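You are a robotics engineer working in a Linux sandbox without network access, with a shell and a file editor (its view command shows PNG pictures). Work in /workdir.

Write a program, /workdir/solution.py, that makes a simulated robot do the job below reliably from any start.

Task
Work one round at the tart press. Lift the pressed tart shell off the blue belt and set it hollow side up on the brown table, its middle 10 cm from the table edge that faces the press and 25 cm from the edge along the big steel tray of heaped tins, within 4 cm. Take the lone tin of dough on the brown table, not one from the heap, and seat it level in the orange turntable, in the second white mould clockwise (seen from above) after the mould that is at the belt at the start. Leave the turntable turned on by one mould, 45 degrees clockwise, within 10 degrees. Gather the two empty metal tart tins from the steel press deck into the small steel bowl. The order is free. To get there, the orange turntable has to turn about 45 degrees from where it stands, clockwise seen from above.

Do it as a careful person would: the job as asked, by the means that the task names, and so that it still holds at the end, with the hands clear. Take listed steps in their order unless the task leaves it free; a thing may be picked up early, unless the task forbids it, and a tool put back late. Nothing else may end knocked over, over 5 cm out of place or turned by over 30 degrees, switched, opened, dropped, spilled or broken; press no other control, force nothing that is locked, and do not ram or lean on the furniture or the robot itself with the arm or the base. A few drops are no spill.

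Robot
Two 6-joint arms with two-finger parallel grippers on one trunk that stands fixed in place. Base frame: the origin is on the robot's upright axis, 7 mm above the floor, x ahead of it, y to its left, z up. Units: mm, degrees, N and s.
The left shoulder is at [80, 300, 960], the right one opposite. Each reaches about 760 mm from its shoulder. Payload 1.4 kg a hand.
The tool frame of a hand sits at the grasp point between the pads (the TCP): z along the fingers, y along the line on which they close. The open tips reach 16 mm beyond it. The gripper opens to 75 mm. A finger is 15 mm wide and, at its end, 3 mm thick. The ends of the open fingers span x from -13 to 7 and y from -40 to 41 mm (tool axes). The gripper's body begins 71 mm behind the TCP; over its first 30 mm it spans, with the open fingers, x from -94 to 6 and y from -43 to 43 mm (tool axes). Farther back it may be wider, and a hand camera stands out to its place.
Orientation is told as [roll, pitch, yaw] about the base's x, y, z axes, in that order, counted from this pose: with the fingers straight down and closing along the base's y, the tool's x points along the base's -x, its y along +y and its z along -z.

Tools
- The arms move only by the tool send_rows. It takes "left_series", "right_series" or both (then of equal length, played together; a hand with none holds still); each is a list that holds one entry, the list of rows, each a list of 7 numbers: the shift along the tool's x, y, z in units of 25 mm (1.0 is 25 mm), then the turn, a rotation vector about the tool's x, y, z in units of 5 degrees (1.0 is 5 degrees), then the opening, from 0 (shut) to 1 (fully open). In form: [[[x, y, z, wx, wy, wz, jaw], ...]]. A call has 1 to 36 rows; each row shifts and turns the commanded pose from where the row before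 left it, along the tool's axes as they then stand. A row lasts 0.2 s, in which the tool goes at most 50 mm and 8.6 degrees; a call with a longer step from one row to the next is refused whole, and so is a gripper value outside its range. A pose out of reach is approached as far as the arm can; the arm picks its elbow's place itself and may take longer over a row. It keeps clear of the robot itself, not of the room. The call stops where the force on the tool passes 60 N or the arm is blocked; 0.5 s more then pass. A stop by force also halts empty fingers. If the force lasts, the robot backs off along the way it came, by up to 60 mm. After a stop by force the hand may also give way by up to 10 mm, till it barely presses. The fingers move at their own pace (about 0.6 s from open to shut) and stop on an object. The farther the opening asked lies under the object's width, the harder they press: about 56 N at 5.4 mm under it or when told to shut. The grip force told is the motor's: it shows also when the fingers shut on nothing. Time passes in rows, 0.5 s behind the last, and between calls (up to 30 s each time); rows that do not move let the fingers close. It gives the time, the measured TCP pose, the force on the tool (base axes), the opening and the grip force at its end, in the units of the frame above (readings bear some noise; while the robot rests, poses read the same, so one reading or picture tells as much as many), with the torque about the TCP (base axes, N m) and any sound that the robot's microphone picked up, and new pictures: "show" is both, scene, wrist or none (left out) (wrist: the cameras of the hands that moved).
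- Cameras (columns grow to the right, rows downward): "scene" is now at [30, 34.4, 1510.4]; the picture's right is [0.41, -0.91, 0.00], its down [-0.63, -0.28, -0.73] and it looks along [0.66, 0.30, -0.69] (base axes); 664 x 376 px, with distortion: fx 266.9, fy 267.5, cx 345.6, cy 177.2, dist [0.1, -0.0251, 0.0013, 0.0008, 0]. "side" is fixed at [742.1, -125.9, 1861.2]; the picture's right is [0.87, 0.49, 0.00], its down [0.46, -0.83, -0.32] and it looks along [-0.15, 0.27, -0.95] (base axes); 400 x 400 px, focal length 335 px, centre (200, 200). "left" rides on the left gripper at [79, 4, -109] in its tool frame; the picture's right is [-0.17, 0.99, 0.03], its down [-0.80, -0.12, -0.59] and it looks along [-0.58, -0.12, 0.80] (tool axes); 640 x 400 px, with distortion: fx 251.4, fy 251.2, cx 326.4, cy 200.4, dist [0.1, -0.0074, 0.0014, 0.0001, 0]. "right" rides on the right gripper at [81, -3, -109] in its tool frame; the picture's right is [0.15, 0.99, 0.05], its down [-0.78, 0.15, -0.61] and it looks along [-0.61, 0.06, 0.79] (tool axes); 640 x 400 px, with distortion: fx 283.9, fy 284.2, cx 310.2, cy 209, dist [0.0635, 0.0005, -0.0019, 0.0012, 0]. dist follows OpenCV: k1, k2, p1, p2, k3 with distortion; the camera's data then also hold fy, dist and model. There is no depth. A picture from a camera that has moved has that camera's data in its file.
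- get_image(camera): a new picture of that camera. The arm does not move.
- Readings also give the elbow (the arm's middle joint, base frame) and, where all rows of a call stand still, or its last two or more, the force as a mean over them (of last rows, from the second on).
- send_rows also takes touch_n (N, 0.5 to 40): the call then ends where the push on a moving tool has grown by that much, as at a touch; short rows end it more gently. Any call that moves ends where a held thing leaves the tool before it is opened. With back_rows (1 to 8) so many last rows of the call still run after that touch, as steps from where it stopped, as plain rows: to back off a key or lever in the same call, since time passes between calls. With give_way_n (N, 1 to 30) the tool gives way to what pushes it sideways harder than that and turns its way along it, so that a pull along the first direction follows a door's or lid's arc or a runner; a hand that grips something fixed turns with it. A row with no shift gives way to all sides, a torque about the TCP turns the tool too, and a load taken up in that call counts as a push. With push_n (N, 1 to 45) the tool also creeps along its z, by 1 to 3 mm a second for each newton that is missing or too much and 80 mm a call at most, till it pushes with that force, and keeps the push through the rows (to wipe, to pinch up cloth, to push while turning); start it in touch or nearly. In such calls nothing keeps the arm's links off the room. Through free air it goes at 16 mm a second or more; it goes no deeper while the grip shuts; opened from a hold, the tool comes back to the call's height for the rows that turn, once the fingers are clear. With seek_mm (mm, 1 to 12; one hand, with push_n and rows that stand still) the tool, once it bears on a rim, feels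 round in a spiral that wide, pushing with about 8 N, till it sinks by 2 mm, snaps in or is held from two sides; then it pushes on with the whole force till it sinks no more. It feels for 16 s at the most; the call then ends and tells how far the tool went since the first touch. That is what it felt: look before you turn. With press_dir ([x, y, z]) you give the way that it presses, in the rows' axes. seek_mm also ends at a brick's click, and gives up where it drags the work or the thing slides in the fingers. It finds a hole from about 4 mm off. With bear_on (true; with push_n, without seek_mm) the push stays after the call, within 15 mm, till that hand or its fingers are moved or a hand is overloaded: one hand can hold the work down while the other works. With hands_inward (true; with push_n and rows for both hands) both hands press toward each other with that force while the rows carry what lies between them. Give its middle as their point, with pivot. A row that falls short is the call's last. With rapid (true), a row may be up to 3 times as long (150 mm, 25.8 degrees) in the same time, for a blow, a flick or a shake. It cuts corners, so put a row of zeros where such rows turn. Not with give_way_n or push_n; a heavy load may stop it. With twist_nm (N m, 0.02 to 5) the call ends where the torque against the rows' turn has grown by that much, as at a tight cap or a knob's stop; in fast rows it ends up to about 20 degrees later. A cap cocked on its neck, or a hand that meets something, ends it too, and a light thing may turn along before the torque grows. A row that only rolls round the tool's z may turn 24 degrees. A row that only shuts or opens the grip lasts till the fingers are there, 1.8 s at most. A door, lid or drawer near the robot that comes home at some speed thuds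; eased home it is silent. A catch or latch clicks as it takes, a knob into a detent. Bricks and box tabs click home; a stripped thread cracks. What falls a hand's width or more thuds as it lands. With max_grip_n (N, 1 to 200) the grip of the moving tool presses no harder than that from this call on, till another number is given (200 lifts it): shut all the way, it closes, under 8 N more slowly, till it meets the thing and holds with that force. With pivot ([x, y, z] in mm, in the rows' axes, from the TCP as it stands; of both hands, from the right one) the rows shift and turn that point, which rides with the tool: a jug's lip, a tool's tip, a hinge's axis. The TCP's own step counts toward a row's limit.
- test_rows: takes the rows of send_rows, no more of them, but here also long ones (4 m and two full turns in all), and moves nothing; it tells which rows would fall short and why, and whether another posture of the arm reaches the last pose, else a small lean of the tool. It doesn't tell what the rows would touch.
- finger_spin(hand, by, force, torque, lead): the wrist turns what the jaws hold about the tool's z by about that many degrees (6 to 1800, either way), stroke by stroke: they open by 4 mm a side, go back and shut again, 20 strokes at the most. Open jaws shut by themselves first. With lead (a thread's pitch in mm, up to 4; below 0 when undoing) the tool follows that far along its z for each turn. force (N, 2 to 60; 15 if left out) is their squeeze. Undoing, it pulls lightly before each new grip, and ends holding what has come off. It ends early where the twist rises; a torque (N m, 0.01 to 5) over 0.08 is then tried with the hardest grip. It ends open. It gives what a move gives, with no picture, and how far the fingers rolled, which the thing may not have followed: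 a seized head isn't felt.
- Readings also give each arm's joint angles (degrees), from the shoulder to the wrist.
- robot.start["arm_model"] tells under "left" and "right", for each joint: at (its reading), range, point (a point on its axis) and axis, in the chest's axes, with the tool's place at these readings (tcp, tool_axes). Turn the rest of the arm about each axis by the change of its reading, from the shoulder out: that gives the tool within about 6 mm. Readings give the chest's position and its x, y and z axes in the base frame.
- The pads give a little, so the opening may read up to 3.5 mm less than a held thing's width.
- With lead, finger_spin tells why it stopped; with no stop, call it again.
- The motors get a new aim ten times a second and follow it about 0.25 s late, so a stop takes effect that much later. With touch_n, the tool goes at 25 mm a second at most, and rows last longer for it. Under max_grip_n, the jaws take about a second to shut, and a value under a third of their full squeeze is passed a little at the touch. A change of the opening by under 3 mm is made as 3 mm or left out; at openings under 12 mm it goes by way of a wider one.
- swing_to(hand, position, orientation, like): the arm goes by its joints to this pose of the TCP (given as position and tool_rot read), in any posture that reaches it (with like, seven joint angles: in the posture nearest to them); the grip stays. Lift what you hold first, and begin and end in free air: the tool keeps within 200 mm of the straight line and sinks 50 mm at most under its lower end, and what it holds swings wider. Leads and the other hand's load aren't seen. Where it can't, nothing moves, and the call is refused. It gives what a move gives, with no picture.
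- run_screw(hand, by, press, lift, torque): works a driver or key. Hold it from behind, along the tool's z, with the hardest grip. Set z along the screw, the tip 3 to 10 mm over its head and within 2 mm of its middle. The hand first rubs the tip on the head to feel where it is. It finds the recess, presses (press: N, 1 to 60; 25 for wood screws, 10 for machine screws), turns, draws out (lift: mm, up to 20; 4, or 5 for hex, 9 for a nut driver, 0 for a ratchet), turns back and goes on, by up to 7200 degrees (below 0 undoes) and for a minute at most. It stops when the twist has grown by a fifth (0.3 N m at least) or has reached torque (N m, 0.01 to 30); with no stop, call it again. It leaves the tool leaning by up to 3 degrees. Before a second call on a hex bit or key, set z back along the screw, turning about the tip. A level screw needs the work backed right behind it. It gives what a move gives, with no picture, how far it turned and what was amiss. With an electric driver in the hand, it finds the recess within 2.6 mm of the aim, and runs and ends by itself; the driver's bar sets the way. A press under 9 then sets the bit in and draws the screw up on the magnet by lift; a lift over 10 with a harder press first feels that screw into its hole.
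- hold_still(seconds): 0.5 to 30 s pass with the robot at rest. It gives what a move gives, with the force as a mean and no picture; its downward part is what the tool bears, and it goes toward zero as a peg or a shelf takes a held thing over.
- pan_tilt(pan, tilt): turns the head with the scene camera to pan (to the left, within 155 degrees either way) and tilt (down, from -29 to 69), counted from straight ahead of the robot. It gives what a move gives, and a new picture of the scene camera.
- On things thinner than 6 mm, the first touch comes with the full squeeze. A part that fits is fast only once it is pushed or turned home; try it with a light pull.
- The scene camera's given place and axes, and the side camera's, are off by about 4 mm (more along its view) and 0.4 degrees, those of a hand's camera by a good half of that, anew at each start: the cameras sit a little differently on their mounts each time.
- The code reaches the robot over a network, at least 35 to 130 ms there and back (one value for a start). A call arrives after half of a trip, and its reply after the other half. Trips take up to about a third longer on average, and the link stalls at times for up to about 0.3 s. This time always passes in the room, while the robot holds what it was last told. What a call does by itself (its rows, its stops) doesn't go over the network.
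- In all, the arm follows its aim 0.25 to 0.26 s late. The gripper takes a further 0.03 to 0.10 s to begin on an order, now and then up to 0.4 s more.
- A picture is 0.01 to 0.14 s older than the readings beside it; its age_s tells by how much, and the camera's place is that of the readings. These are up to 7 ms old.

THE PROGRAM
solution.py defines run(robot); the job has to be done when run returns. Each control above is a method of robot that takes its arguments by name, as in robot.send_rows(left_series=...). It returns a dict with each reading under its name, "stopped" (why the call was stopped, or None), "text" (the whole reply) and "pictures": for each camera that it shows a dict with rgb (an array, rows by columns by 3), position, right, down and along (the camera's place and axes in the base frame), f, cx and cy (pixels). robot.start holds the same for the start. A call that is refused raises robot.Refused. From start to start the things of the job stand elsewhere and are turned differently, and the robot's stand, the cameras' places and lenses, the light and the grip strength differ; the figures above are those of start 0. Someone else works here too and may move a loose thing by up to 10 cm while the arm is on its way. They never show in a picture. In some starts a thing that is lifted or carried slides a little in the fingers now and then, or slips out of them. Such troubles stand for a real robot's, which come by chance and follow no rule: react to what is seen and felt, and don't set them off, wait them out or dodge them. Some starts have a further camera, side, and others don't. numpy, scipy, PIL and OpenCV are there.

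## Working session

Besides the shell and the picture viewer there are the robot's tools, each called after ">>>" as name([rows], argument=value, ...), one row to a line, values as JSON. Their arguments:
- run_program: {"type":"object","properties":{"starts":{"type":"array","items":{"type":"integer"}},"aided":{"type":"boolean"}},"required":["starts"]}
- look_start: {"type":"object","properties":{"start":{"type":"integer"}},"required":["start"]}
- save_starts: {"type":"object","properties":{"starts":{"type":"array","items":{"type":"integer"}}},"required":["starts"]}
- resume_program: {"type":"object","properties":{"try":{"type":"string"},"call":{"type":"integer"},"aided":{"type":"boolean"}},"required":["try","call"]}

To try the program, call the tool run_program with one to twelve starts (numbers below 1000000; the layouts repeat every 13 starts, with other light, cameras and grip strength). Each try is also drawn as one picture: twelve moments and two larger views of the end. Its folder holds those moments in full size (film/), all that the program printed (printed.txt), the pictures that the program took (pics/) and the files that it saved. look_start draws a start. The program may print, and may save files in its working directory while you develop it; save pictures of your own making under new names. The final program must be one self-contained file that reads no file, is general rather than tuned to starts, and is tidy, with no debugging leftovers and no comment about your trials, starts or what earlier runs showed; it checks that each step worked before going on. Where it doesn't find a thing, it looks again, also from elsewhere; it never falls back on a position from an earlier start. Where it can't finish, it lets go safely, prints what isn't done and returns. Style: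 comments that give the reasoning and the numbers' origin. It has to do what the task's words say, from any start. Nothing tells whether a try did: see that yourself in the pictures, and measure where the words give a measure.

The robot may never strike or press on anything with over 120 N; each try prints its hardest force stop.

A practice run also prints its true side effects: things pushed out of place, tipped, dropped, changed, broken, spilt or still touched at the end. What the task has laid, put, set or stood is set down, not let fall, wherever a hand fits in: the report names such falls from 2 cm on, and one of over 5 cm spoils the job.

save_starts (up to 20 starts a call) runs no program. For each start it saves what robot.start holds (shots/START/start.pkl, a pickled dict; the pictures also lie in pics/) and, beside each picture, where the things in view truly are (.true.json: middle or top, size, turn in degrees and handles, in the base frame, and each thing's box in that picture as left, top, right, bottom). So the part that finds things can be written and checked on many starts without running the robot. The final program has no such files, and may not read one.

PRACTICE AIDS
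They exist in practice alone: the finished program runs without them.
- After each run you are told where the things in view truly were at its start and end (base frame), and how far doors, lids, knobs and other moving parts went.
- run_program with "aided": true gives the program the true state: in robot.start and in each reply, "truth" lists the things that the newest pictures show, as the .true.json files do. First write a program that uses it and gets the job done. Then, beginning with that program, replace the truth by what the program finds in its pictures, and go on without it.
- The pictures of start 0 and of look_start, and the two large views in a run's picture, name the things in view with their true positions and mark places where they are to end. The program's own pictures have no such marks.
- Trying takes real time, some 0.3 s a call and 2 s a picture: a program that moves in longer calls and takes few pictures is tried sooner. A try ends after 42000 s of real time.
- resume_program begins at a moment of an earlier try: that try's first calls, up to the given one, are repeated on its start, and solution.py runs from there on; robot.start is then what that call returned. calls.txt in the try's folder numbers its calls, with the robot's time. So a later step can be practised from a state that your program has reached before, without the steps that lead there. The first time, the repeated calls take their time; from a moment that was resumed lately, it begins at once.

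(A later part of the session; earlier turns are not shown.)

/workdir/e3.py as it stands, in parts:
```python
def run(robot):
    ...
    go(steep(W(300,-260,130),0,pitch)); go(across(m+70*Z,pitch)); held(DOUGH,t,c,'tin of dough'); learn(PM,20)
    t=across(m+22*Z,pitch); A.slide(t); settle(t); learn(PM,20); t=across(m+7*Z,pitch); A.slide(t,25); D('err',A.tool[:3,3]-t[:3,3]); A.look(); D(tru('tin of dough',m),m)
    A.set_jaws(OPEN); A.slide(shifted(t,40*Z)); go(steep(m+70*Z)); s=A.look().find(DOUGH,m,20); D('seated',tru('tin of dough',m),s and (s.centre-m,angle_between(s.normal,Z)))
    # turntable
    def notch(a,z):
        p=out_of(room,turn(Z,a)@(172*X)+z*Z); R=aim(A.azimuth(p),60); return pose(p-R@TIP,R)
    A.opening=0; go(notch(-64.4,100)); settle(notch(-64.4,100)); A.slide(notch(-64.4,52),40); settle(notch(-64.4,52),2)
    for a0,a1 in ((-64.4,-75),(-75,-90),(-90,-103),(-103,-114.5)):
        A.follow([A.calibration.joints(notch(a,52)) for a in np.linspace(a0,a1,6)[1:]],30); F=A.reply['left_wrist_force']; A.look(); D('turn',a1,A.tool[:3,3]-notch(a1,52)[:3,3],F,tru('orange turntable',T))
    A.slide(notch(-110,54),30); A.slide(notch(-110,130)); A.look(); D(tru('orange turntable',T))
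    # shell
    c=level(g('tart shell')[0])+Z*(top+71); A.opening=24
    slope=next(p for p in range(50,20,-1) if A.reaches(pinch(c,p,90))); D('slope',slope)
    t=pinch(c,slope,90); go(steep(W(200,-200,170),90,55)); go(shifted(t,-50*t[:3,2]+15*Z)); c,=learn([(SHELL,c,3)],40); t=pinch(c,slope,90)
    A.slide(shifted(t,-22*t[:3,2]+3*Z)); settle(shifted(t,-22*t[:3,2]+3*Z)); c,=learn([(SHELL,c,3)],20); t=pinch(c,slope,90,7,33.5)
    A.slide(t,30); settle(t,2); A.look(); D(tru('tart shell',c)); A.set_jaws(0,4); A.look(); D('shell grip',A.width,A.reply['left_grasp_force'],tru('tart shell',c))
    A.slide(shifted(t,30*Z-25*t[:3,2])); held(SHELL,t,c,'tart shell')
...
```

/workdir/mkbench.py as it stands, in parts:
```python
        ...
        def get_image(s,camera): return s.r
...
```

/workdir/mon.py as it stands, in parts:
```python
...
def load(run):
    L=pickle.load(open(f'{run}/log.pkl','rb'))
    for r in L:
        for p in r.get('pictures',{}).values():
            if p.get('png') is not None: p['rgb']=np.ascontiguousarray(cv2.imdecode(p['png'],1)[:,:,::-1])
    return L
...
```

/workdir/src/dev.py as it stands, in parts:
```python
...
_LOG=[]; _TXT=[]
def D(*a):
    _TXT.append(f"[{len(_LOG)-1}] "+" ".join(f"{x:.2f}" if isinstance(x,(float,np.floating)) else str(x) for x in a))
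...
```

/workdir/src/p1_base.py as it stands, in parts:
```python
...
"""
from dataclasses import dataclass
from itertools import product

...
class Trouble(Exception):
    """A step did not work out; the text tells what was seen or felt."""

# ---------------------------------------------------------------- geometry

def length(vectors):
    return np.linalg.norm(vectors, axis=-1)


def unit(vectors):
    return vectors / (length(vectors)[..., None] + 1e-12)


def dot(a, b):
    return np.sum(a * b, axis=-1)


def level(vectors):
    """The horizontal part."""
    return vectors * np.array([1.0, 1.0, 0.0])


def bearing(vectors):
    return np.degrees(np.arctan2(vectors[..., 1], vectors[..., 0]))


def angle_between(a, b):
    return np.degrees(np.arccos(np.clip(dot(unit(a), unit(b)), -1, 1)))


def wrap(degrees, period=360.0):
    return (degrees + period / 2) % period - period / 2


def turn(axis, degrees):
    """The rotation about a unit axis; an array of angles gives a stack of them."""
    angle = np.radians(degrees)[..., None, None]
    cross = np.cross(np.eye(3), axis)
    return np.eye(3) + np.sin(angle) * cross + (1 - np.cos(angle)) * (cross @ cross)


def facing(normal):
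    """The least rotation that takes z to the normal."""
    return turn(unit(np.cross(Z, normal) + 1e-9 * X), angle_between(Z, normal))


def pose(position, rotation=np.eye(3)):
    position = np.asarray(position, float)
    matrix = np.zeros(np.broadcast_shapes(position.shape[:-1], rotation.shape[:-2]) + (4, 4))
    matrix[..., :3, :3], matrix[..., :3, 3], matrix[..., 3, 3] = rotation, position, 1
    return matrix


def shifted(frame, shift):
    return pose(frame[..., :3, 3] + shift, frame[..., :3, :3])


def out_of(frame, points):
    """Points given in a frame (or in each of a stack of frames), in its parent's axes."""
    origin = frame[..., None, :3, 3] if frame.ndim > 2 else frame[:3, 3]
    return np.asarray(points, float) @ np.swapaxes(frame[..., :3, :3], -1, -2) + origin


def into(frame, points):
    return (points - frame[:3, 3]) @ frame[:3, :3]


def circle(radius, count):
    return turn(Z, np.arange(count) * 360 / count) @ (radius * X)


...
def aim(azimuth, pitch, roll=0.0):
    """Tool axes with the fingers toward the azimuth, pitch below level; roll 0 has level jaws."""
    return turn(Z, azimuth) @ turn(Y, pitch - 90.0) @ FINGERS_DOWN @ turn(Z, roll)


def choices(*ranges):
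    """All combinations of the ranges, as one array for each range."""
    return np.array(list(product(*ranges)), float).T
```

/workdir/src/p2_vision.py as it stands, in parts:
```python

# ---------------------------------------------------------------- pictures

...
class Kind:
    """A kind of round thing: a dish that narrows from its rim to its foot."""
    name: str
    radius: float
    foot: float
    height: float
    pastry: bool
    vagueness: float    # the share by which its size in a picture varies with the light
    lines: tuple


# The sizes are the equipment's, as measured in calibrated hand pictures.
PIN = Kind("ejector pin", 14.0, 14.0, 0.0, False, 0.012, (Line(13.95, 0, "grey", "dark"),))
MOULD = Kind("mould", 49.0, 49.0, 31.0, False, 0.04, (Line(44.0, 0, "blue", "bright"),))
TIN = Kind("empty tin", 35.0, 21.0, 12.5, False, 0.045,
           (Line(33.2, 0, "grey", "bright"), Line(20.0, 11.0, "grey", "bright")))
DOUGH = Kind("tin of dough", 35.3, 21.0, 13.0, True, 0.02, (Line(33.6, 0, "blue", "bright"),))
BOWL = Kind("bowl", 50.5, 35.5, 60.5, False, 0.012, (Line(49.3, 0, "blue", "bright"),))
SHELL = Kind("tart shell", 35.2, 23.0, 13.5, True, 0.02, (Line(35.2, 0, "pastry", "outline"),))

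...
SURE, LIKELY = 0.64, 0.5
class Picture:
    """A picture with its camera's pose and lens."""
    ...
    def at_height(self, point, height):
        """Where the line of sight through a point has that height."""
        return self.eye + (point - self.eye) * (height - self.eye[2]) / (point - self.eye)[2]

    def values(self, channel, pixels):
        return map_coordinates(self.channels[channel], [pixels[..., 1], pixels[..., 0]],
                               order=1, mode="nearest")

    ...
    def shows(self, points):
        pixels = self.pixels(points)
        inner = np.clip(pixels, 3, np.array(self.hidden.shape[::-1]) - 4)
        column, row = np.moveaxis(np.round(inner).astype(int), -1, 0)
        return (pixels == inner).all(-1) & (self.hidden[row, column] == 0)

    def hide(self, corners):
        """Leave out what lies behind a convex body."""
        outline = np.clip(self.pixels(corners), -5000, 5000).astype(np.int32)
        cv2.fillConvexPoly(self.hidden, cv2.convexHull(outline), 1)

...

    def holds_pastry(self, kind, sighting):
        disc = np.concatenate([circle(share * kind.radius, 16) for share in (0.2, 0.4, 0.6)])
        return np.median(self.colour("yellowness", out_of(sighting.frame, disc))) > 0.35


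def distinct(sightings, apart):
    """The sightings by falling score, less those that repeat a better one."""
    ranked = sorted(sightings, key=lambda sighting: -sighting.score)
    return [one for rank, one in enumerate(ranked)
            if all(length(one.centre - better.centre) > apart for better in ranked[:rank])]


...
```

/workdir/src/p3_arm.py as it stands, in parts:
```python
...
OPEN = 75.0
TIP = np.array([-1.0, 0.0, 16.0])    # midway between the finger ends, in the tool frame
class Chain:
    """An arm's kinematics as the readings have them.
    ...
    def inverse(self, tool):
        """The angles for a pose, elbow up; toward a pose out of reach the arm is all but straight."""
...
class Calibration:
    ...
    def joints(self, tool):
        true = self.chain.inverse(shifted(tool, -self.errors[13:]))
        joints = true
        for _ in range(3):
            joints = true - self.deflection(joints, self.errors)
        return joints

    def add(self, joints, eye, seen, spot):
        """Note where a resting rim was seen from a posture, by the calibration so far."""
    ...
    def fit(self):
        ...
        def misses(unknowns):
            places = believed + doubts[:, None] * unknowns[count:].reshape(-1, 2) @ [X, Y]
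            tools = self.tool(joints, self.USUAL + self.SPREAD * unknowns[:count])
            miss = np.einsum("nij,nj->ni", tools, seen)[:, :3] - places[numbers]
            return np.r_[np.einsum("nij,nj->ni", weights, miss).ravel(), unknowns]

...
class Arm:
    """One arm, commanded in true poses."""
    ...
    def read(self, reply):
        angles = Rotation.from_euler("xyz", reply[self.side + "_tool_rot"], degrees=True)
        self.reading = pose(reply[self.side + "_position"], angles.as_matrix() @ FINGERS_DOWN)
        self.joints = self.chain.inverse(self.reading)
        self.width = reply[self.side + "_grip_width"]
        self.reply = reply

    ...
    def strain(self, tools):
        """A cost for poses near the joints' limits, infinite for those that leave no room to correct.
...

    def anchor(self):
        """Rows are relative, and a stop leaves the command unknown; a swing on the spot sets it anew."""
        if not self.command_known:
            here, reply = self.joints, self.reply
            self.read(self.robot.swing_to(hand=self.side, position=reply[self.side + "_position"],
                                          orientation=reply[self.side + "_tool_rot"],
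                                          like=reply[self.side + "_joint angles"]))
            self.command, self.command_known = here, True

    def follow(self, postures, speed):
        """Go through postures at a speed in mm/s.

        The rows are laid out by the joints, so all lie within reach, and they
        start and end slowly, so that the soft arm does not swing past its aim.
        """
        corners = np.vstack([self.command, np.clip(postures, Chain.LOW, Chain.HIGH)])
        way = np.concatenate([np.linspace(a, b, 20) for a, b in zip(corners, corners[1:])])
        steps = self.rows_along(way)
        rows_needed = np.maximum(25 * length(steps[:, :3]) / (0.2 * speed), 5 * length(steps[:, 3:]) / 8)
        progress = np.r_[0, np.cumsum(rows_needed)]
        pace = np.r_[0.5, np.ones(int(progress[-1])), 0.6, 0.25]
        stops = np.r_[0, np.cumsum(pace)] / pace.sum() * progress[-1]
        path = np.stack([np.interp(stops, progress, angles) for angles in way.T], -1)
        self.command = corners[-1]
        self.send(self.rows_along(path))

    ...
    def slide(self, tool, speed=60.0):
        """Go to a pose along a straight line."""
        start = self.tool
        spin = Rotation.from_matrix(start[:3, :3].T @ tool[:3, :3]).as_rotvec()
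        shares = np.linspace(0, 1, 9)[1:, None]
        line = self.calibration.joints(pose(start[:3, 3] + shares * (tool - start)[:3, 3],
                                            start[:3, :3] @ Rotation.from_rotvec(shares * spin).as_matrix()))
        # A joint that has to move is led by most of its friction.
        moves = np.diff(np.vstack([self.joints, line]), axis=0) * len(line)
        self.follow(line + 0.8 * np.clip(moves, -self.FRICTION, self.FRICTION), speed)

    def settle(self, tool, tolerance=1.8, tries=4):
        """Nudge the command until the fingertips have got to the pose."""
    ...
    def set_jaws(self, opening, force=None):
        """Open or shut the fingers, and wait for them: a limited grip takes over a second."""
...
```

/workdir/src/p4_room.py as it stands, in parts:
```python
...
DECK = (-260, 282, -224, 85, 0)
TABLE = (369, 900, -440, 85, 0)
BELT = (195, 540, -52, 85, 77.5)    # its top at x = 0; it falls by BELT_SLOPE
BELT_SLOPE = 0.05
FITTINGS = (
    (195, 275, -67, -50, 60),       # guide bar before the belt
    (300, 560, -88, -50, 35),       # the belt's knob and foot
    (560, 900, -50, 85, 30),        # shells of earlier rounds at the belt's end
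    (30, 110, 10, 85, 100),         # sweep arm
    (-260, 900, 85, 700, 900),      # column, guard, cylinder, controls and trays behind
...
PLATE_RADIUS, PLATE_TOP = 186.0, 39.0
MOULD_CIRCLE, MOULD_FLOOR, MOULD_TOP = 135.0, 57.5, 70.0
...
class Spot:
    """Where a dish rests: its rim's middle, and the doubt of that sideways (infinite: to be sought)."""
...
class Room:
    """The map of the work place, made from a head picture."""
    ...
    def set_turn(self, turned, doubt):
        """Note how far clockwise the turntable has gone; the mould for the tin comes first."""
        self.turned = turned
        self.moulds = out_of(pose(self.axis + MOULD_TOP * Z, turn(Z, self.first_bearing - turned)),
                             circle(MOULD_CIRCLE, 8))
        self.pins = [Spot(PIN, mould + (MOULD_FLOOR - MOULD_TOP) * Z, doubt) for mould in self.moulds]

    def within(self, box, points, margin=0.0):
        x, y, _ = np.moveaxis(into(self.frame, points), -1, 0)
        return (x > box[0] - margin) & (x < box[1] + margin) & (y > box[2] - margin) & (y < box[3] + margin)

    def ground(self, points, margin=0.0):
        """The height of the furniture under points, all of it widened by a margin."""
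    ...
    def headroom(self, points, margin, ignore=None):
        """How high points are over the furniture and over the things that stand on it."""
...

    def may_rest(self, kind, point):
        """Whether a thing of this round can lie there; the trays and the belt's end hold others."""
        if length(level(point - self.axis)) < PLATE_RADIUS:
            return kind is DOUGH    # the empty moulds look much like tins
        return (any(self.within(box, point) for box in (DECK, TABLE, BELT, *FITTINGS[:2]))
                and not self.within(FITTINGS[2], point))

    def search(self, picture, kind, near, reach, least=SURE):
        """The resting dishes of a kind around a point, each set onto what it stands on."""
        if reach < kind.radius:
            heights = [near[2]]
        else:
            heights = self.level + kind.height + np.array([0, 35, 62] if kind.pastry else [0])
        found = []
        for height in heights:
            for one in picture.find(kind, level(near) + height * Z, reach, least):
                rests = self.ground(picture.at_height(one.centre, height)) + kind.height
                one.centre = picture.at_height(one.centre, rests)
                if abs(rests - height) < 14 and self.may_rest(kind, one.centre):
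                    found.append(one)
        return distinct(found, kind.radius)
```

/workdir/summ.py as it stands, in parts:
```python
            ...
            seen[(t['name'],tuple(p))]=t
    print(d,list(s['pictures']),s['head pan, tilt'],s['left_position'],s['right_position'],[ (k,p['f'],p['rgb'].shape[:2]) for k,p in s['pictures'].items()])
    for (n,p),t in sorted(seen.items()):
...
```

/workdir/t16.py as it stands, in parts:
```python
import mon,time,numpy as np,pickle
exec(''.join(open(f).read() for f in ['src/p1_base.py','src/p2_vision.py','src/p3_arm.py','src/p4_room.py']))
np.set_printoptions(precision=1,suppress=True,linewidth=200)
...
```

```bash
cd /workdir && python3 - <<'EOF'
s=open('src/p4_room.py').read()
old=s[s.index("    def may_rest"):]
s=s.replace(old,'''    def may_rest(self, kind, point):
        """Whether a thing of this round can lie there, rather than one that only looks like it."""
        if length(level(point - self.axis)) < PLATE_RADIUS:
            return kind is DOUGH
        places = (DECK, TABLE, BELT) if kind is SHELL else (DECK, TABLE)
        return any(self.within(box, point) for box in places) and not self.within(BELT_END, point)

    def search(self, picture, kind, near, reach):
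        """The resting dishes of a kind around a point; where one is expected, less of it need show."""
        if reach < kind.radius:
            heights, least = [near[2]], LIKELY
        else:
            heights, least = self.level + kind.height + np.array([0, 37, 62] if kind.pastry else [0]), SURE
        found = []
        for height in heights:
            for one in picture.find(kind, level(near) + height * Z, reach, least):
                rests = self.ground(picture.at_height(one.centre, height)) + kind.height
                # The camera's height is known to 2 mm, which tells the distance the better the steeper it looks.
                picture.weigh(kind, one, picture.at_height(one.centre, rests), 2 / unit(picture.eye - one.centre)[2])
                if abs(rests - height) < 14 and self.may_rest(kind, one.centre):
                    found.append(one)
        return distinct(found, kind.radius)

    def note(self, name, kind, centre, doubt):
        """Enter where a thing rests; if it has not moved, it stays the same landmark."""
        centre = level(centre) + (max(self.ground(centre), self.level) + kind.height) * Z
        known = self.things.get(name)
        if known and np.isfinite(known.doubt + doubt) and length(centre - known.centre) < 10:
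            known.centre = centre
        else:
            self.things[name] = Spot(kind, centre, doubt)
''')
s=s.replace('''    (560, 900, -50, 85, 30),        # shells of earlier rounds at the belt's end
''','''    BELT_END,
''').replace('''FITTINGS = (''','''BELT_END = (560, 900, -50, 85, 30)  # where shells of earlier rounds lie
FITTINGS = (''')
open('src/p4_room.py','w').write(s)

s=open('src/p2_vision.py').read()
s=s.replace('''    def holds_pastry(''','''    def weigh(self, kind, sighting, expected, doubt):
        """Move a sighting along its line of sight to the weighted mean of seen and expected distance."""
        seen, ray = length(sighting.centre - self.eye), unit(sighting.centre - self.eye)
        share = 1 / (1 + (doubt / (kind.vagueness * seen)) ** 2)
        sighting.centre = sighting.centre + share * dot(expected - sighting.centre, ray) * ray

    def holds_pastry(''')
s=s.replace('''    lines: tuple

''','''    lines: tuple

    @property
    def outline(self):
        return np.r_[circle(self.radius, 20), circle(self.foot, 12) - self.height * Z]

''',1)
open('src/p2_vision.py','w').write(s)

s=open('src/p1_base.py').read()
s=s.replace('''def out_of(''','''def straight(start, end, count):
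    """That many poses on the straight way from start to end, without start."""
    spin = Rotation.from_matrix(start[:3, :3].T @ end[:3, :3]).as_rotvec()
    shares = np.linspace(0, 1, count + 1)[1:, None]
    return pose(start[:3, 3] + shares * (end - start)[:3, 3],
                start[:3, :3] @ Rotation.from_rotvec(shares * spin).as_matrix())


def out_of(''')
open('src/p1_base.py','w').write(s)

s=open('src/p3_arm.py').read()
old=s[s.index("        start = self.tool\n        spin"):s.index("        # A joint that has to move")]
s=s.replace(old,"        line = self.calibration.joints(straight(self.tool, tool, 8))\n")
old=s[s.index("    def anchor"):s.index("    def follow")]
s=s.replace(old,'''    def anchor(self):
        """Rows are relative, and a stop leaves the command unknown; a swing on the spot sets it anew."""
        if self.command_known:
            return
        here, reply = self.joints, self.reply
        with suppress(self.robot.Refused):    # the readings then stand for it, good to a degree
            self.read(self.robot.swing_to(hand=self.side, position=reply[self.side + "_position"],
                                          orientation=reply[self.side + "_tool_rot"],
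                                          like=reply[self.side + "_joint angles"]))
            self.command, self.command_known = here, True

''')
open('src/p3_arm.py','w').write(s)
s=open('src/p1_base.py').read()
s=s.replace("from dataclasses","from contextlib import suppress\nfrom dataclasses").replace("from itertools","from functools import partial\nfrom itertools")
open('src/p1_base.py','w').write(s)
EOF
cat > src/p5_hand.py <<'EOF'

# ---------------------------------------------------------------- handling things

@dataclass(frozen=True)
class Grip:
    """A way to take a dish."""
    point: tuple      # where in the tool frame the rim's plane is gripped
    before: float     # how far before the dish's middle that is
    rolls: tuple
    pitch: float      # the best one; far things force a flatter one
    slope: float      # of the last 26 mm of the approach
    opening: float
    force: float
    widths: tuple     # the readings between which the dish is held
    let_go: float     # the opening that frees it


# Tins and shell are nearly as wide as the jaws, so the empty ones are pinched by the near wall.
# That is 3 to 4 mm thick and slopes by 47 degrees; with jaws over 20 mm the lower finger would
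# meet the ground first. The shell gets less than the 7 N that dent food. The tin of dough is
# taken across its rim, so that no finger touches the dough; it centres itself on a flat approach.
GRIPS = {
    TIN: Grip((-1, 0, 8), 31.5, (90, -90), 52, 52, 17, 15, (1.5, 8), 14),
    SHELL: Grip((-1, 0, 8), 32.0, (90, -90), 49, 49, 19, 4, (2, 9), 16),
    DOUGH: Grip((-2, 0, 9), 0.0, (0,), 65, 35, OPEN, 10, (60, 73), OPEN),
}


def cheapest(tools, costs, complaint):
    if not np.isfinite(costs.min()):
        raise Trouble(complaint)
    return tools[costs.argmin()]


class Hand:
    """Finds, takes and sets down the things of a room with one arm."""

    def __init__(self, arm, room):
        self.arm, self.room = arm, room
        self.load = None      # the name of the thing in the fingers
        self.origin = None    # the spot it was taken from
        self.hold = None      # its rim's pose in the tool frame

    # Getting about

    def outline(self, opening):
        points = self.arm.outline(opening)
        return np.r_[points, out_of(self.hold, self.origin.kind.outline)] if self.load else points

    def clearance(self, tools, margin, opening=None):
        if opening is None:
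            opening = max(self.arm.width, self.arm.opening)
        return self.room.headroom(out_of(tools, self.outline(opening)), margin).min(-1)

    def travel(self, goal):
        """Go up, across and down; no higher than needed, so that nothing can fall far."""
        arm, start = self.arm, self.arm.tool
        for rise in range(0, 200, 10):
            height = max(start[2, 3], goal[2, 3]) + rise
            up, over = (shifted(end, (height - end[2, 3]) * Z) for end in (start, goal))
            way = np.r_[straight(start, up, 4), straight(up, over, 24), straight(over, goal, 4)]
            postures = np.clip(arm.calibration.joints(way), Chain.LOW, Chain.HIGH)
            # The margins cover the centimetre by which the moving arm trails or cuts corners.
            if self.clearance(arm.calibration.tool(postures[3:28]), margin=12).min() > 17:
                return arm.follow(postures, 150.0 if self.load else 200.0)
        raise Trouble("there is no clear way for the hand")

    # Looking

    def look(self, reach=14.0):
        """A hand picture; each known rim that it shows well improves the calibration."""
        arm, picture = self.arm, self.arm.look()
        if self.load:
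            self.check_hold(picture)
            picture.hide(out_of(arm.tool @ self.hold, 1.1 * self.origin.kind.outline))
        for spot in [*self.room.pins, *self.room.things.values()]:
            sight = picture.eye - spot.centre
            if (np.isfinite(spot.doubt) and length(sight) < 250 + 5 * spot.kind.radius and unit(sight)[2] > 0.4
                    and picture.shows(spot.centre + spot.kind.outline).mean() > 0.85):
                for seen in picture.find(spot.kind, spot.centre, reach)[:1]:
                    arm.calibration.add(arm.joints, picture.eye, seen.centre, spot)
        if arm.calibration.sightings:
            arm.calibration.fit()
        picture.place = arm.tool @ arm.mount
        return picture

    def view(self, point, distance, rolls=(0, 45, 90), pitches=range(30, 81, 10), reach=14.0):
        """Look at a point from that distance, as steeply as the arm allows."""
        swing, pitch, roll, aside = choices((-25, 0, 25), pitches, rolls, (-0.4, 0, 0.4))
        axes = aim(self.arm.azimuth(point) + swing, pitch, roll)
        # This line of sight passes midway between the fingertips and the picture's upper edge.
        rays = np.einsum("nij,nj->ni", axes, unit(aside[:, None] * Y + Z - 0.27 * X))
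        tools = pose(point - distance * rays - axes @ self.arm.mount[:3, 3], axes)
        if not self.load:
            self.arm.opening = OPEN
        costs = (angle_between(rays, -Z) / 8 + np.abs(swing) / 25 + 3 * np.abs(aside) + self.arm.strain(tools) / 3
                 + np.where(self.clearance(tools, margin=15) > 22, 0, np.inf))
        self.travel(cheapest(tools, costs, "the hand cannot get a view"))
        return self.look(reach)

    def spot(self, name, picture, near, reach):
        """Enter a thing in the map if the picture shows it, and not as one of the other things."""
        kind = self.room.things[name].kind
        others = [spot for other, spot in self.room.things.items() if other != name and np.isfinite(spot.doubt)]
        for one in self.room.search(picture, kind, near, reach):
            if all(length(picture.at_height(one.centre, spot.centre[2]) - spot.centre) > spot.kind.radius
                   for spot in others):
                self.room.note(name, kind, one.centre, doubt=6.0)
                return one
        return None

    def find(self, name):
        """Look for a thing: where it was last, then around there, then all over with the head."""
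        last = self.room.things[name].centre
        with suppress(Trouble):
            picture = self.view(last, 240)
            seen = self.spot(name, picture, last, 15) or self.spot(name, picture, last, 130)
            if seen:
                return seen
        if self.spot(name, overview(self.arm), out_of(self.room.frame, WORK_MIDDLE), 400):
            last = self.room.things[name].centre
        for point in [last, *(last + circle(110, 4))]:
            with suppress(Trouble):
                seen = self.spot(name, self.view(point, 320), point, 150)
                if seen:
                    return seen
        raise Lost(f"the {name} is nowhere to be seen")

    def confirm(self, name, picture):
        """Where a thing is by a close picture; it may have been moved meanwhile."""
        seen = self.spot(name, picture, self.room.things[name].centre, 15)
        if not seen:
            raise Trouble(f"the {name} is not where it was")
        return seen.centre

    def check_hold(self, picture=None):
        """Feel that the load is still there, and see how it sits now."""
        kind, arm = self.origin.kind, self.arm
        thinnest, thickest = GRIPS[kind].widths
        if not thinnest < arm.width < thickest:
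            raise Trouble(f"the {self.part_with()} is not between the fingers")
        if picture:
            rim = arm.tool @ self.hold
            for seen in picture.find(kind, rim[:3, 3], 18, SURE, rim[:3, 2], lean=10.0)[:1]:
                picture.weigh(kind, seen, rim[:3, 3], doubt=4.0)
                self.hold = np.linalg.inv(arm.tool) @ seen.frame

    def part_with(self):
        """The load has left the fingers, and is to be sought below them."""
        name, self.load = self.load, None
        self.room.note(name, self.origin.kind, (self.arm.tool @ self.hold)[:3, 3], doubt=np.inf)
        return name

    # Taking

    def choose_grip(self, spot):
        grip = GRIPS[spot.kind]
        swing, pitch, roll = choices(range(-90, 91, 10), np.arange(grip.pitch + 8, 24, -2), grip.rolls)
        axes = aim(self.arm.azimuth(spot.centre) + swing, pitch, roll)
        tools = pose(spot.centre - grip.before * unit(level(axes[..., 2])) - axes @ grip.point, axes)
        points = self.outline(grip.opening)
        # The finger ends may brush the ground; parts farther back are to keep off everything.
        grace = np.clip(12 - 0.3 * (TIP[2] - points[:, 2]), 0, None)
        room_left = (self.room.headroom(out_of(tools, points), 6, ignore=spot) + grace).min(-1)
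        costs = (np.abs(swing) / 20 + np.abs(pitch - grip.pitch) / 5 + (roll < 0) + self.arm.strain(tools)
                 + np.where(room_left > 3, np.maximum(12 - room_left, 0) / 2, np.inf))
        return cheapest(tools, costs, f"the hand cannot get at the {spot.kind.name}")

    def take(self, name):
        arm, spot = self.arm, self.room.things[name]
        grip = GRIPS[spot.kind]
        tool = self.choose_grip(spot)
        hold = np.linalg.inv(tool) @ pose(spot.centre)
        offset = shifted(tool, -spot.centre)
        back = -26 * aim(bearing(tool[:3, 2]), grip.slope)[:, 2]

        arm.opening = grip.opening
        self.travel(shifted(tool, back + 35 * Z))
        tool = shifted(offset, self.confirm(name, self.look()))
        arm.slide(shifted(tool, back))
        arm.settle(shifted(tool, back))
        tool = shifted(offset, self.confirm(name, self.look()))
        arm.slide(tool, 35.0)
        arm.settle(tool, tries=2)
        arm.set_jaws(0, grip.force)

        self.load, self.origin, self.hold = name, self.room.things.pop(name), hold
        self.check_hold()
        self.lift_off(tool)
        self.look()

    def lift_off(self, tool):
        """Raise the load; its rim may lie under the turntable's edge or a bar, so draw it clear first."""
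        shifts = np.concatenate([np.zeros((1, 3)), *(circle(way, 12) for way in (10, 20, 30))])
        rims = self.origin.centre + shifts[:, None] + circle(self.origin.kind.radius, 20)
        shift = shifts[(self.room.headroom(rims, margin=7) < -5).sum(1).argmin()]
        if shift.any():
            self.arm.slide(shifted(tool, shift + 9 * Z), 40.0)
        self.arm.slide(shifted(tool, shift + 28 * Z))

    # Setting down

    def choose_release(self, target, leeway=0.0, tilts=(0,)):
        """The pose that brings the load lowest over a target, within a leeway of it.

        A tilt lowers the load's far side, and stands the fingers more upright.
        """
        arm, hold = self.arm, self.hold
        upright = facing(hold[:3, 2]).T
        upright = turn(Z, -bearing(upright[:, 2])) @ upright
        shifts = np.unique(np.r_[np.zeros((1, 3)), circle(leeway / 2, 6), circle(leeway, 12)], axis=0)
        swing, tilt, which = choices(range(-45, 46, 15), tilts, range(len(shifts)))
        shifts = shifts[which.astype(int)] @ turn(Z, arm.azimuth(target)).T
        axes = turn(Z, arm.azimuth(target) + swing) @ turn(Y, tilt) @ upright
        tools = pose(target + shifts - axes @ hold[:3, 3], axes)
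        rise = 2 - self.clearance(tools, margin=4, opening=GRIPS[self.origin.kind].let_go)
        tools = shifted(tools, rise[:, None] * Z)
        costs = rise / 2 + np.abs(tilt) / 10 + np.abs(swing) / 20 + length(shifts) / 10 + arm.strain(tools)
        return cheapest(tools, costs, f"the place for the {self.load} is out of reach")

    def above(self, release):
        """A pose over a release, clear of the rims around it."""
        return shifted(release, (18 - self.clearance(release, margin=25)) * Z)

    def set_down(self, release):
        arm = self.arm
        arm.slide(self.above(release))
        arm.settle(self.above(release), tolerance=2.5, tries=2)
        arm.slide(release, 40.0)
        arm.settle(release, tolerance=2.5, tries=2)
        self.check_hold()
        self.part_with()
        arm.set_jaws(GRIPS[self.origin.kind].let_go)
        self.withdraw()

    def withdraw(self):
        """Draw the fingers back along themselves, from under any rim, then lift them clear."""
        tool = self.arm.tool
        tool = shifted(tool, 5 * Z - 24 * tool[:3, 2])
        self.arm.slide(tool, 40.0)
        self.arm.slide(shifted(tool, np.clip(25 - self.clearance(tool, margin=40), 10, 90) * Z), 90.0)

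    def recover(self):
        """After trouble, get the hand free, with its load if it still holds that."""
        with suppress(Trouble):
            if self.load:
                self.check_hold()
        with suppress(Trouble):
            if not self.load and self.arm.opening < self.arm.width:
                self.arm.set_jaws(min(self.arm.width + 12, OPEN))
            self.withdraw()
        self.arm.anchor()

    def put_back(self):
        """Set a load that cannot be delivered down where it came from."""
        for _ in range(3):
            if not self.load:
                return
            try:
                release = self.choose_release(self.origin.centre, leeway=30, tilts=range(-20, 11, 5))
                self.travel(self.above(release))
                self.set_down(release)
            except Trouble:
                self.recover()

    def fingertips_at(self, point, pitch):
        axes = aim(self.arm.azimuth(point), pitch)
        return pose(point - axes @ TIP, axes)

EOF
cat > src/p6_round.py <<'EOF'

# ---------------------------------------------------------------- the round

WORK_MIDDLE = (330, -170, 0)    # of turntable, belt and the near part of the table, in the press's frame
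TINS = ("first empty tin", "second empty tin")


def tuck(arm, azimuth):
    """Fold the arm, with the hand well over anything on a bench, and turn it to an azimuth."""
    folded = arm.chain.inverse(pose(arm.chain.base + 250 * X + 70 * Z, aim(0, 80)))
    raised = arm.calibration.joints(shifted(arm.tool, max(arm.chain.base[2] + 40 - arm.tool[2, 3], 0) * Z))
    arm.follow([raised, np.r_[raised[0], folded[1:]], np.r_[azimuth, folded[1:]]], 240.0)


@contextmanager
def arm_aside(arm):
    """The arm hides the press from the head, so it waits at the robot's side meanwhile."""
    azimuth = arm.joints[0]
    tuck(arm, 135.0)
    yield
    tuck(arm, azimuth)


def overview(arm):
    with arm_aside(arm):
        return Picture(arm.robot.get_image(camera="scene")["pictures"]["scene"])


def survey(robot, arm):
    """Map the work place and the things in it with the head camera."""
    def picture_at(pan, tilt):
        return Picture(robot.pan_tilt(pan=float(pan), tilt=float(tilt))["pictures"]["scene"])

    with arm_aside(arm):
        arm.anchor()
        for pan in robot.start["head pan, tilt"][0] + np.array([0, 15, -15, 45, -45, -90]):
            with suppress(Trouble):
                picture = picture_at(pan, 48)
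                room = Room(picture)
                break
        else:
            raise Trouble("press, belt and table are not to be seen")

    for names, kind, place, middle in ((TINS, TIN, DECK, (180, -140, 0)),
                                       (["tart shell"], SHELL, BELT, (370, 15, 0)),
                                       (["tin of dough"], DOUGH, TABLE, (500, -260, 0)),
                                       (["bowl"], BOWL, TABLE, (500, -260, 0))):
        middle = out_of(room.frame, middle)
        seen = [one for one in room.search(picture, kind, middle, 260) if room.within(place, one.centre)
                and room.within(BELT, one.centre) == (place is BELT)]
        for name in names:
            if seen:
                room.note(name, kind, seen.pop(0).centre, doubt=3.0)
            else:    # the hand's camera will search the open part of that surface
                room.note(name, kind, middle, doubt=np.inf)
    return room


class Round:
    """The steps of the job, each with the check that tells whether it is done."""

    def __init__(self, arm, room):
        self.arm, self.room, self.hand = arm, room, Hand(arm, room)
        self.pushed = False    # whether the turntable may have moved since it was last seen

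    def calibrate(self):
        """Look at the ejector pins from the kinds of posture that the work needs."""
        front = self.room.axis + 110 * unit(level(self.arm.chain.base - self.room.axis)) + MOULD_FLOOR * Z
        for roll, pitch in ((0, 75), (85, 70), (85, 45), (0, 50), (-60, 60)):
            # The hand may be 40 mm off at first; the pins are 103 mm apart.
            self.hand.view(front, 230, [roll], [pitch], reach=45.0 if len(self.arm.calibration.sightings) < 6 else 25.0)
        if len(self.arm.calibration.sightings) < 6:
            raise Trouble("the hand's camera does not make out the moulds")

    # The tin of dough

    def dough_is_seated(self):
        tin = self.hand.find("tin of dough")
        # The recess leaves the tin 2 mm of play; one that sits on the recess's wall is farther off.
        return length(level(tin.centre - self.room.moulds[0])) < 5 and angle_between(tin.normal, Z) < 9

    def seat_dough(self):
        hand, mould = self.hand, self.room.moulds[0]
        if not hand.load:
            off = level(self.room.things["tin of dough"].centre - mould)
            if length(off) < 22:    # its foot is in the recess already
                return self.nudge_dough(off)
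            hand.take("tin of dough")
        hand.travel(hand.above(hand.choose_release(mould, tilts=range(-8, 9, 4))))
        hand.look()
        hand.set_down(hand.choose_release(mould, tilts=range(-8, 9, 4)))

    def nudge_dough(self, off):
        """Push the rim that lies on the mould's top inward, till the tin sinks into its seat."""
        hand, arm = self.hand, self.arm
        outside, inside = (hand.fingertips_at(self.room.moulds[0] + way * unit(off) + 3 * Z, 80)
                           for way in (DOUGH.radius + length(off) + 20, DOUGH.radius + 3))
        arm.opening = 0
        hand.travel(shifted(outside, 25 * Z))
        arm.slide(outside, 40.0)
        arm.settle(outside)
        arm.slide(inside, 25.0)
        hand.withdraw()

    # The turntable

    def table_is_turned(self):
        """The moulds look alike, so the tin tells roughly how far it has gone, and the pins exactly."""
        room = self.room
        if self.pushed:
            tin = self.hand.find("tin of dough")
            room.set_turn(wrap(room.first_bearing - bearing(tin.centre - room.axis)), doubt=np.inf)
            picture = self.arm.look()
            ahead = [wrap(bearing(pin.centre - room.axis) - bearing(seen.centre - room.axis))
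                     for pin in room.pins for seen in picture.find(PIN, pin.centre, 25)[:1]]
            room.set_turn(room.turned + np.median(ahead or 0), doubt=3.0)
            self.pushed = False
        return abs(room.turned - 45) < 4

    def turn_table(self):
        """Push a mould on by its side, with the shut fingers in the notch beside it."""
        room, hand, arm = self.room, self.hand, self.arm
        missing = 45 - room.turned
        # At 165 mm from the axis the fingers have 5 degrees of play in the
        # notch, and under the push they give by 2.5 more than the readings show.
        stroke = np.clip(missing, -50, 50) + 7.5 * np.sign(missing)
        toward_arm = bearing(arm.chain.base - room.axis) + stroke / 2
        notch = toward_arm + wrap(room.first_bearing - room.turned + 22.5 - toward_arm, 45)

        def at(gone, height=PLATE_TOP + 13):
            return hand.fingertips_at(room.axis + turn(Z, notch - gone) @ (165 * X) + height * Z, 60)

        arm.opening = 0
        hand.travel(at(0, MOULD_TOP + 22))
        arm.settle(at(0, MOULD_TOP + 22))
        arm.slide(at(0), 40.0)
        arm.settle(at(0), tolerance=2.5, tries=2)

        self.pushed = True
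        room.set_turn(45.0, doubt=np.inf)
        room.note("tin of dough", DOUGH, room.moulds[0], doubt=np.inf)
        # The soft arm trails by centimetres, so each step is led by the lag of the one before.
        for gone in [*np.linspace(0, stroke, int(abs(stroke) / 8) + 2)[1:], stroke, stroke]:
            lag = arm.command - arm.joints
            if length(np.array(arm.reply[arm.side + "_wrist_force"])) > 40:
                raise Trouble("the turntable does not give way")
            arm.follow([arm.calibration.joints(at(gone)) + lag], 40.0)
        eased = stroke - 7.5 * np.sign(missing)
        arm.slide(at(eased), 40.0)
        arm.slide(at(eased, MOULD_TOP + 30))

    # The shell

    def shell_is_placed(self):
        shell = self.hand.find("tart shell")
        return length(shell.centre - self.room.shell_goal) < 28 and angle_between(shell.normal, Z) < 12

    def place_shell(self):
        hand = self.hand
        if not hand.load:
            hand.take("tart shell")
        release = partial(hand.choose_release, self.room.shell_goal, leeway=20, tilts=range(-20, 7, 2))
        hand.travel(hand.above(release()))
        hand.look()
        hand.set_down(release())

    # The empty tins

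    def tin_is_gathered(self, name):
        room, hand = self.room, self.hand
        if name not in room.things:
            return True
        last = room.things[name]
        if np.isfinite(last.doubt) or length(level(last.centre - room.things["bowl"].centre)) > BOWL.radius:
            hand.find(name)
            return False
        # It left the fingers over the bowl, but may have jumped out.
        bowl = hand.find("bowl").centre
        picture = self.arm.look()
        if hand.spot(name, picture, bowl, 160):
            return False
        del room.things[name]
        room.tins_in_bowl += 1
        return True

    def gather_tin(self, name):
        hand = self.hand
        if not hand.load:
            if not np.isfinite(self.room.things["bowl"].doubt):
                hand.find("bowl")
            hand.take(name)
        else:
            hand.find("bowl")
        release = partial(hand.choose_release, leeway=10, tilts=range(-18, 31, 3))
        hand.travel(hand.above(release(self.room.things["bowl"].centre)))
        hand.set_down(release(hand.confirm("bowl", hand.look())))

    # All of it

    def accomplish(self, is_done, act):
        """Act until a look shows the step done."""
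        for tries_left in range(7, -1, -1):
            try:
                if not self.hand.load and is_done():
                    return True
                if tries_left:
                    act()
            except Trouble as trouble:
                print(f"Trouble: {trouble}.")
                self.hand.recover()
                if isinstance(trouble, Lost):
                    break
        self.hand.put_back()
        return False

    def work(self):
        """Do the steps, and give those that are not done."""
        # The tin of dough goes first: it stands where the shell is to go, and it marks its mould.
        steps = {
            "seat the tin of dough in its mould": (self.dough_is_seated, self.seat_dough),
            "turn the turntable on by one mould": (self.table_is_turned, self.turn_table),
            "set the tart shell on the table": (self.shell_is_placed, self.place_shell),
            **{f"put the {name} into the bowl": (partial(self.tin_is_gathered, name), partial(self.gather_tin, name))
               for name in TINS},
        }
        self.calibrate()
        for step in steps.values():
            self.accomplish(*step)
        # A second pass looks whether all still holds, and mends what does not.
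        return [task for task, step in steps.items() if not self.accomplish(*step)]


def run(robot):
    arm = Arm(robot, "left")    # the press stands on that side
    try:
        undone = Round(arm, survey(robot, arm)).work()
    except Trouble as trouble:
        undone = [f"the whole round, since {trouble}"]
    with suppress(Trouble):
        tuck(arm, arm.joints[0])
    print("Not done: " + "; ".join(undone) + "." if undone else "The round is done.")
EOF
python3 - <<'EOF'
s=open('/workdir/src/p1_base.py').read()
s=s.replace("from contextlib import suppress","from contextlib import contextmanager, suppress")
s=s.replace('''

# ---------------------------------------------------------------- geometry''','''

class Lost(Trouble):
    """A thing was not found from any side, so another try is of no use."""


# ---------------------------------------------------------------- geometry''')
open('/workdir/src/p1_base.py','w').write(s)
import pickle
print([k for k in pickle.load(open('/workdir/shots/0/start.pkl','rb'))])
EOF
cat >> src/dev.py <<'EOF'
def print(*a): D('PRINT',*a); _b.print(*a)
_H={}
_TN={'empty tin':'browned tart tin','tin of dough':'tin of dough','bowl':'small steel bowl','tart shell':'tart shell'}
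def _tru(kind,near):
    for r in _LOG[::-1]:
        if r.get('pictures'): break
    c=[t for t in r.get('truth',[]) if t['name']==_TN.get(kind.name)]
    if not c: return ''
    t=min(c,key=lambda t:length(np.array(t['centre'])-near)); return f"true-est {np.array(t['centre'])+(kind.height/2-.6)*Z-near} tilt {t.get('tilt')}"
def _hook(cls,name,after):
    o=getattr(cls,name)
    def w(s,*a,**k):
        n=len(_LOG); _H['n']=len(s.arm.calibration.sightings) if name=='look' else _H.get('n'); r=o(s,*a,**k); after(s,r,len(_LOG)-n,*a,**k); return r
    setattr(cls,name,w)
def _rp(s,p): return into(s.room.frame,p)
def _desc(s,t): q=s.arm.calibration.joints(t); return f"at {_rp(s,t[:3,3])} pitch {90-angle_between(t[:3,2],-Z):.0f} swing {wrap(bearing(t[:3,2])-s.arm.azimuth(t[:3,3])):.0f} roll {q[5]:.0f} elbow {q[2]:.0f}"
def _look(s,r,n,*a,**k):
    c=s.arm.calibration; sp=list(c.landmarks)
    D(' look',' '.join(f"{sp[k].kind.name.split()[-1]}{(c.tool(q)@v)[:3]-sp[k].centre}".replace(' ','_').replace('__','_').replace('[_','[') for q,v,k,w in c.sightings[_H['n']:]))
    if s.load: D('  hold',s.hold[:3,3],100*s.hold[:3,2],'w',s.arm.width,_tru(s.origin.kind,(s.arm.tool@s.hold)[:3,3]))
_hook(Hand,'look',_look)
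_hook(Hand,'spot',lambda s,r,n,name,pic,near,reach:D(' spot',name,reach,*((_rp(s,r.centre),'s',r.score,'lean',round(angle_between(r.normal,Z)),'el',round(90-angle_between(pic.eye-r.centre,Z)),_tru(s.room.things[name].kind,r.centre)) if r else ('NONE',_tru(s.room.things[name].kind,near)))))
_hook(Hand,'choose_grip',lambda s,r,n,sp:D('grip',sp.kind.name,_desc(s,r)))
_hook(Hand,'choose_release',lambda s,r,n,t,**k:D('release',_desc(s,r),'rim',(r@s.hold)[:3,3]-t,'tilt',round(angle_between((r@s.hold)[:3,2],Z))))
_hook(Arm,'settle',lambda s,r,n,t,*a,**k:D('  settle',n,out_of(s.tool,TIP)-out_of(t,TIP),'F',np.array(s.reply['left_wrist_force'])))
_hook(Arm,'set_jaws',lambda s,r,n,*a,**k:D('  jaws',a,s.width,s.reply['left_grasp_force']))
_hook(Round,'table_is_turned',lambda s,r,n:D('turned',s.room.turned))
_hook(Round,'calibrate',lambda s,r,n:D('cal',s.arm.calibration.errors[[0,1,2,3,4,5,12,13,14,15]],'mount',s.arm.mount[:3,3]-s.arm.given_mount[:3,3],'axis',s.room.axis,{k:(_rp(s,v.centre)[:2].round().tolist(),v.doubt) for k,v in s.room.things.items()}))
EOF
cat > build.sh <<'EOF'
#!/bin/sh
# build.sh [final]
cd /workdir
if [ "$1" = final ]; then cat src/p[1-6]_*.py > solution.py; else cat src/p[1-6]_*.py src/dev.py $1 > solution.py; fi
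python3 -c "exec(open('solution.py').read())"
EOF
chmod +x build.sh; ./build.sh
```

```text
['stopped', 'text', 'time', 'left_position', 'left_tool_rot', 'left_wrist_force', 'left_ft_torque', 'left_grip_width', 'left_grasp_force', 'left_joint angles', 'left_elbow', 'right_position', 'right_tool_rot', 'right_wrist_force', 'right_ft_torque', 'right_grip_width', 'right_grasp_force', 'right_joint angles', 'right_elbow', 'chest position', 'chest axes', 'head pan, tilt', 'pictures', 'arm_model']
```

>>> run_program(starts=[0,5], aided=true)

```text
start 0: the program ran to its end; ended at 386 s after 246 calls; force stops 0; side effects: none; picture: runs/007_start0/film.png
truly, at the start (base frame, mm): tart shell middle [767.0, 242.0, 859.0], turned -144.0 degrees; brown table top [718.0, -60.0, 793.0], turned -138.0 degrees; tin of dough middle [645.0, 74.0, 801.0], turned -23.0 degrees; front mould top [428.0, 435.0, 851.0], turned -138.0 degrees; orange turntable middle [523.0, 531.0, 834.0], turned to -0.0 degrees (shut 0.0, open 360.0); browned tart tin middle [484.0, 299.0, 800.0], turned 138.0 degrees; small steel bowl middle [590.0, -85.0, 824.0], turned -45.0 degrees; browned tart tin middle [600.0, 309.0, 800.0], turned -139.0 degrees; tin of dough middle [430.0, -332.0, 849.0], turned -56.0 degrees; tin of dough middle [381.0, -267.0, 841.0], turned -106.0 degrees; tin of dough middle [396.0, -274.0, 816.0], turned 4.0 degrees; tin of dough middle [358.0, -328.0, 826.0], turned 87.0 degrees; tin of dough middle [437.0, -345.0, 835.0], turned 85.0 degrees; tin of dough middle [439.0, -317.0, 820.0], turned 151.0 degrees; tin of dough middle [367.0, -318.0, 806.0], turned -145.0 degrees; tin of dough middle [441.0, -320.0, 806.0], turned -128.0 degrees
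truly, at the end (base frame, mm): tart shell middle [697.0, 56.0, 801.0], turned -157.0 degrees; brown table top [718.0, -60.0, 793.0], turned -138.0 degrees; tin of dough middle [388.0, 537.0, 858.0], turned -30.0 degrees; front mould top [388.0, 538.0, 851.0], turned 174.0 degrees; orange turntable middle [523.0, 531.0, 834.0], turned to 48.2 degrees (shut 0.0, open 360.0); browned tart tin middle [590.0, -86.0, 804.0], turned 102.0 degrees; small steel bowl middle [590.0, -86.0, 824.0], turned -47.0 degrees; browned tart tin middle [591.0, -87.0, 808.0], turned 175.0 degrees; tin of dough middle [430.0, -332.0, 849.0], turned -56.0 degrees; tin of dough middle [381.0, -267.0, 841.0], turned -106.0 degrees; tin of dough middle [396.0, -274.0, 816.0], turned 4.0 degrees; tin of dough middle [358.0, -328.0, 826.0], turned 87.0 degrees; tin of dough middle [437.0, -345.0, 835.0], turned 85.0 degrees; tin of dough middle [439.0, -317.0, 820.0], turned 151.0 degrees; tin of dough middle [367.0, -318.0, 806.0], turned -145.0 degrees; tin of dough middle [441.0, -320.0, 806.0], turned -128.0 degrees
truly, parts that move: orange turntable turns from 0 (shut) to 360 (open) degrees: -0 at the start, -0 to 48.2 on the way, 48.2 at the end; third ejector pin slides from 0 (shut) to 14 (open) mm: -0 at the start, -0 to -0 on the way, -0 at the end; second ejector pin slides from 0 (shut) to 14 (open) mm: -0 at the start, -0 to -0 on the way, -0 at the end; first ejector pin slides from 0 (shut) to 14 (open) mm: -0 at the start, -0 to -0 on the way, -0 at the end
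Trouble: the bowl is not where it was.
Trouble: the bowl is not where it was.
Trouble: the bowl is not where it was.
Trouble: the second empty tin is not where it was.
Trouble: the second empty tin is not where it was.
Trouble: the second empty tin is not where it was.
Trouble: the second empty tin is not where it was.
Trouble: the second empty tin is not where it was.
Trouble: the second empty tin is not where it was.
Trouble: the second empty tin is not where it was.
Trouble: the second empty tin is not where it was.
Trouble: the second empty tin is not where it was.
Trouble: the second empty tin is not where it was.
The round is done.

start 5: the program ran to its end; ended at 18 s after 9 calls; force stops 0; side effects: none; picture: runs/007_start5/film.png
truly, at the start (base frame, mm): tart shell middle [429.0, 750.0, 860.0], turned -89.0 degrees; brown table top [604.0, 506.0, 795.0], turned -91.0 degrees; tin of dough middle [473.0, 530.0, 803.0], turned 53.0 degrees; front mould top [45.0, 631.0, 853.0], turned -91.0 degrees; orange turntable middle [40.0, 766.0, 836.0], turned to -0.0 degrees (shut 0.0, open 360.0); browned tart tin middle [191.0, 576.0, 802.0], turned 96.0 degrees; small steel bowl middle [536.0, 401.0, 826.0], turned -111.0 degrees; browned tart tin middle [274.0, 674.0, 802.0], turned -33.0 degrees; dough crumb middle [109.0, 615.0, 835.0], turned -91.0 degrees; second ejector pin middle [139.0, 674.0, 841.0], slid to -0.0 (shut 0.0, open 14.0); third ejector pin middle [45.0, 631.0, 841.0], slid to -0.0 (shut 0.0, open 14.0); first ejector pin middle [174.0, 771.0, 841.0], slid to -0.0 (shut 0.0, open 14.0); fourth ejector pin middle [-52.0, 667.0, 841.0], slid to -0.0 (shut 0.0, open 14.0); sweep arm middle [142.0, 859.0,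 888.0], slid to 0.0 (shut 0.0, open 130.0); eighth ejector pin middle [131.0, 865.0, 841.0], slid to -0.0 (shut 0.0, open 14.0); slotted guard door middle [33.0, 836.0, 995.0], turned to 0.0 degrees (shut 0.0, open 110.0)
truly, at the end (base frame, mm): tart shell middle [429.0, 750.0, 860.0], turned -89.0 degrees; brown table top [604.0, 506.0, 795.0], turned -91.0 degrees; tin of dough middle [473.0, 530.0, 803.0], turned 53.0 degrees; front mould top [45.0, 631.0, 853.0], turned -91.0 degrees; orange turntable middle [40.0, 766.0, 836.0], turned to -0.0 degrees (shut 0.0, open 360.0); browned tart tin middle [191.0, 576.0, 802.0], turned 96.0 degrees; small steel bowl middle [536.0, 401.0, 826.0], turned -111.0 degrees; browned tart tin middle [274.0, 674.0, 802.0], turned -33.0 degrees; fourth ejector pin middle [-52.0, 667.0, 841.0], slid to -0.0 (shut 0.0, open 14.0); third ejector pin middle [45.0, 631.0, 841.0], slid to -0.0 (shut 0.0, open 14.0); checked cloth middle [-143.0, 638.0, 795.0], its own corners [[-213.0, 675.0, 737.0], [-168.0, 522.0, 782.0], [-33.0, 603.0, 797.0], [-130.0, 760.0, 799.0]], 87% lying open; tin of dough middle [399.0, 4.0, 794.0], turned 52.0 degrees; dough crumb middle [109.0, 615.0, 835.0], turned -91.0 degrees; tin of dough middle [481.0, 2.0, 793.0], turned 47.0 degrees; tin of dough middle [409.0, 9.0, 779.0], turned -100.0 degrees; tin of dough middle [409.0, 10.0, 765.0], turned 4.0 degrees
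truly, parts that move: orange turntable turns from 0 (shut) to 360 (open) degrees: -0 at the start, -0 to -0 on the way, -0 at the end; second ejector pin slides from 0 (shut) to 14 (open) mm: -0 at the start, -0 to -0 on the way, -0 at the end; third ejector pin slides from 0 (shut) to 14 (open) mm: -0 at the start, -0 to -0 on the way, -0 at the end; first ejector pin slides from 0 (shut) to 14 (open) mm: -0 at the start, -0 to -0 on the way, -0 at the end; fourth ejector pin slides from 0 (shut) to 14 (open) mm: -0 at the start, -0 to -0 on the way, -0 at the end; sweep arm slides from 0 (shut) to 130 (open) mm: 0 at the start, 0 to 0 on the way, 0 at the end; eighth ejector pin slides from 0 (shut) to 14 (open) mm: -0 at the start, -0 to -0 on the way, -0 at the end; slotted guard door turns from 0 (shut) to 110 (open) degrees: 0 at the start, 0 to 0 on the way, 0 at the end
Not done: the whole round, since press, belt and table are not to be seen.
```

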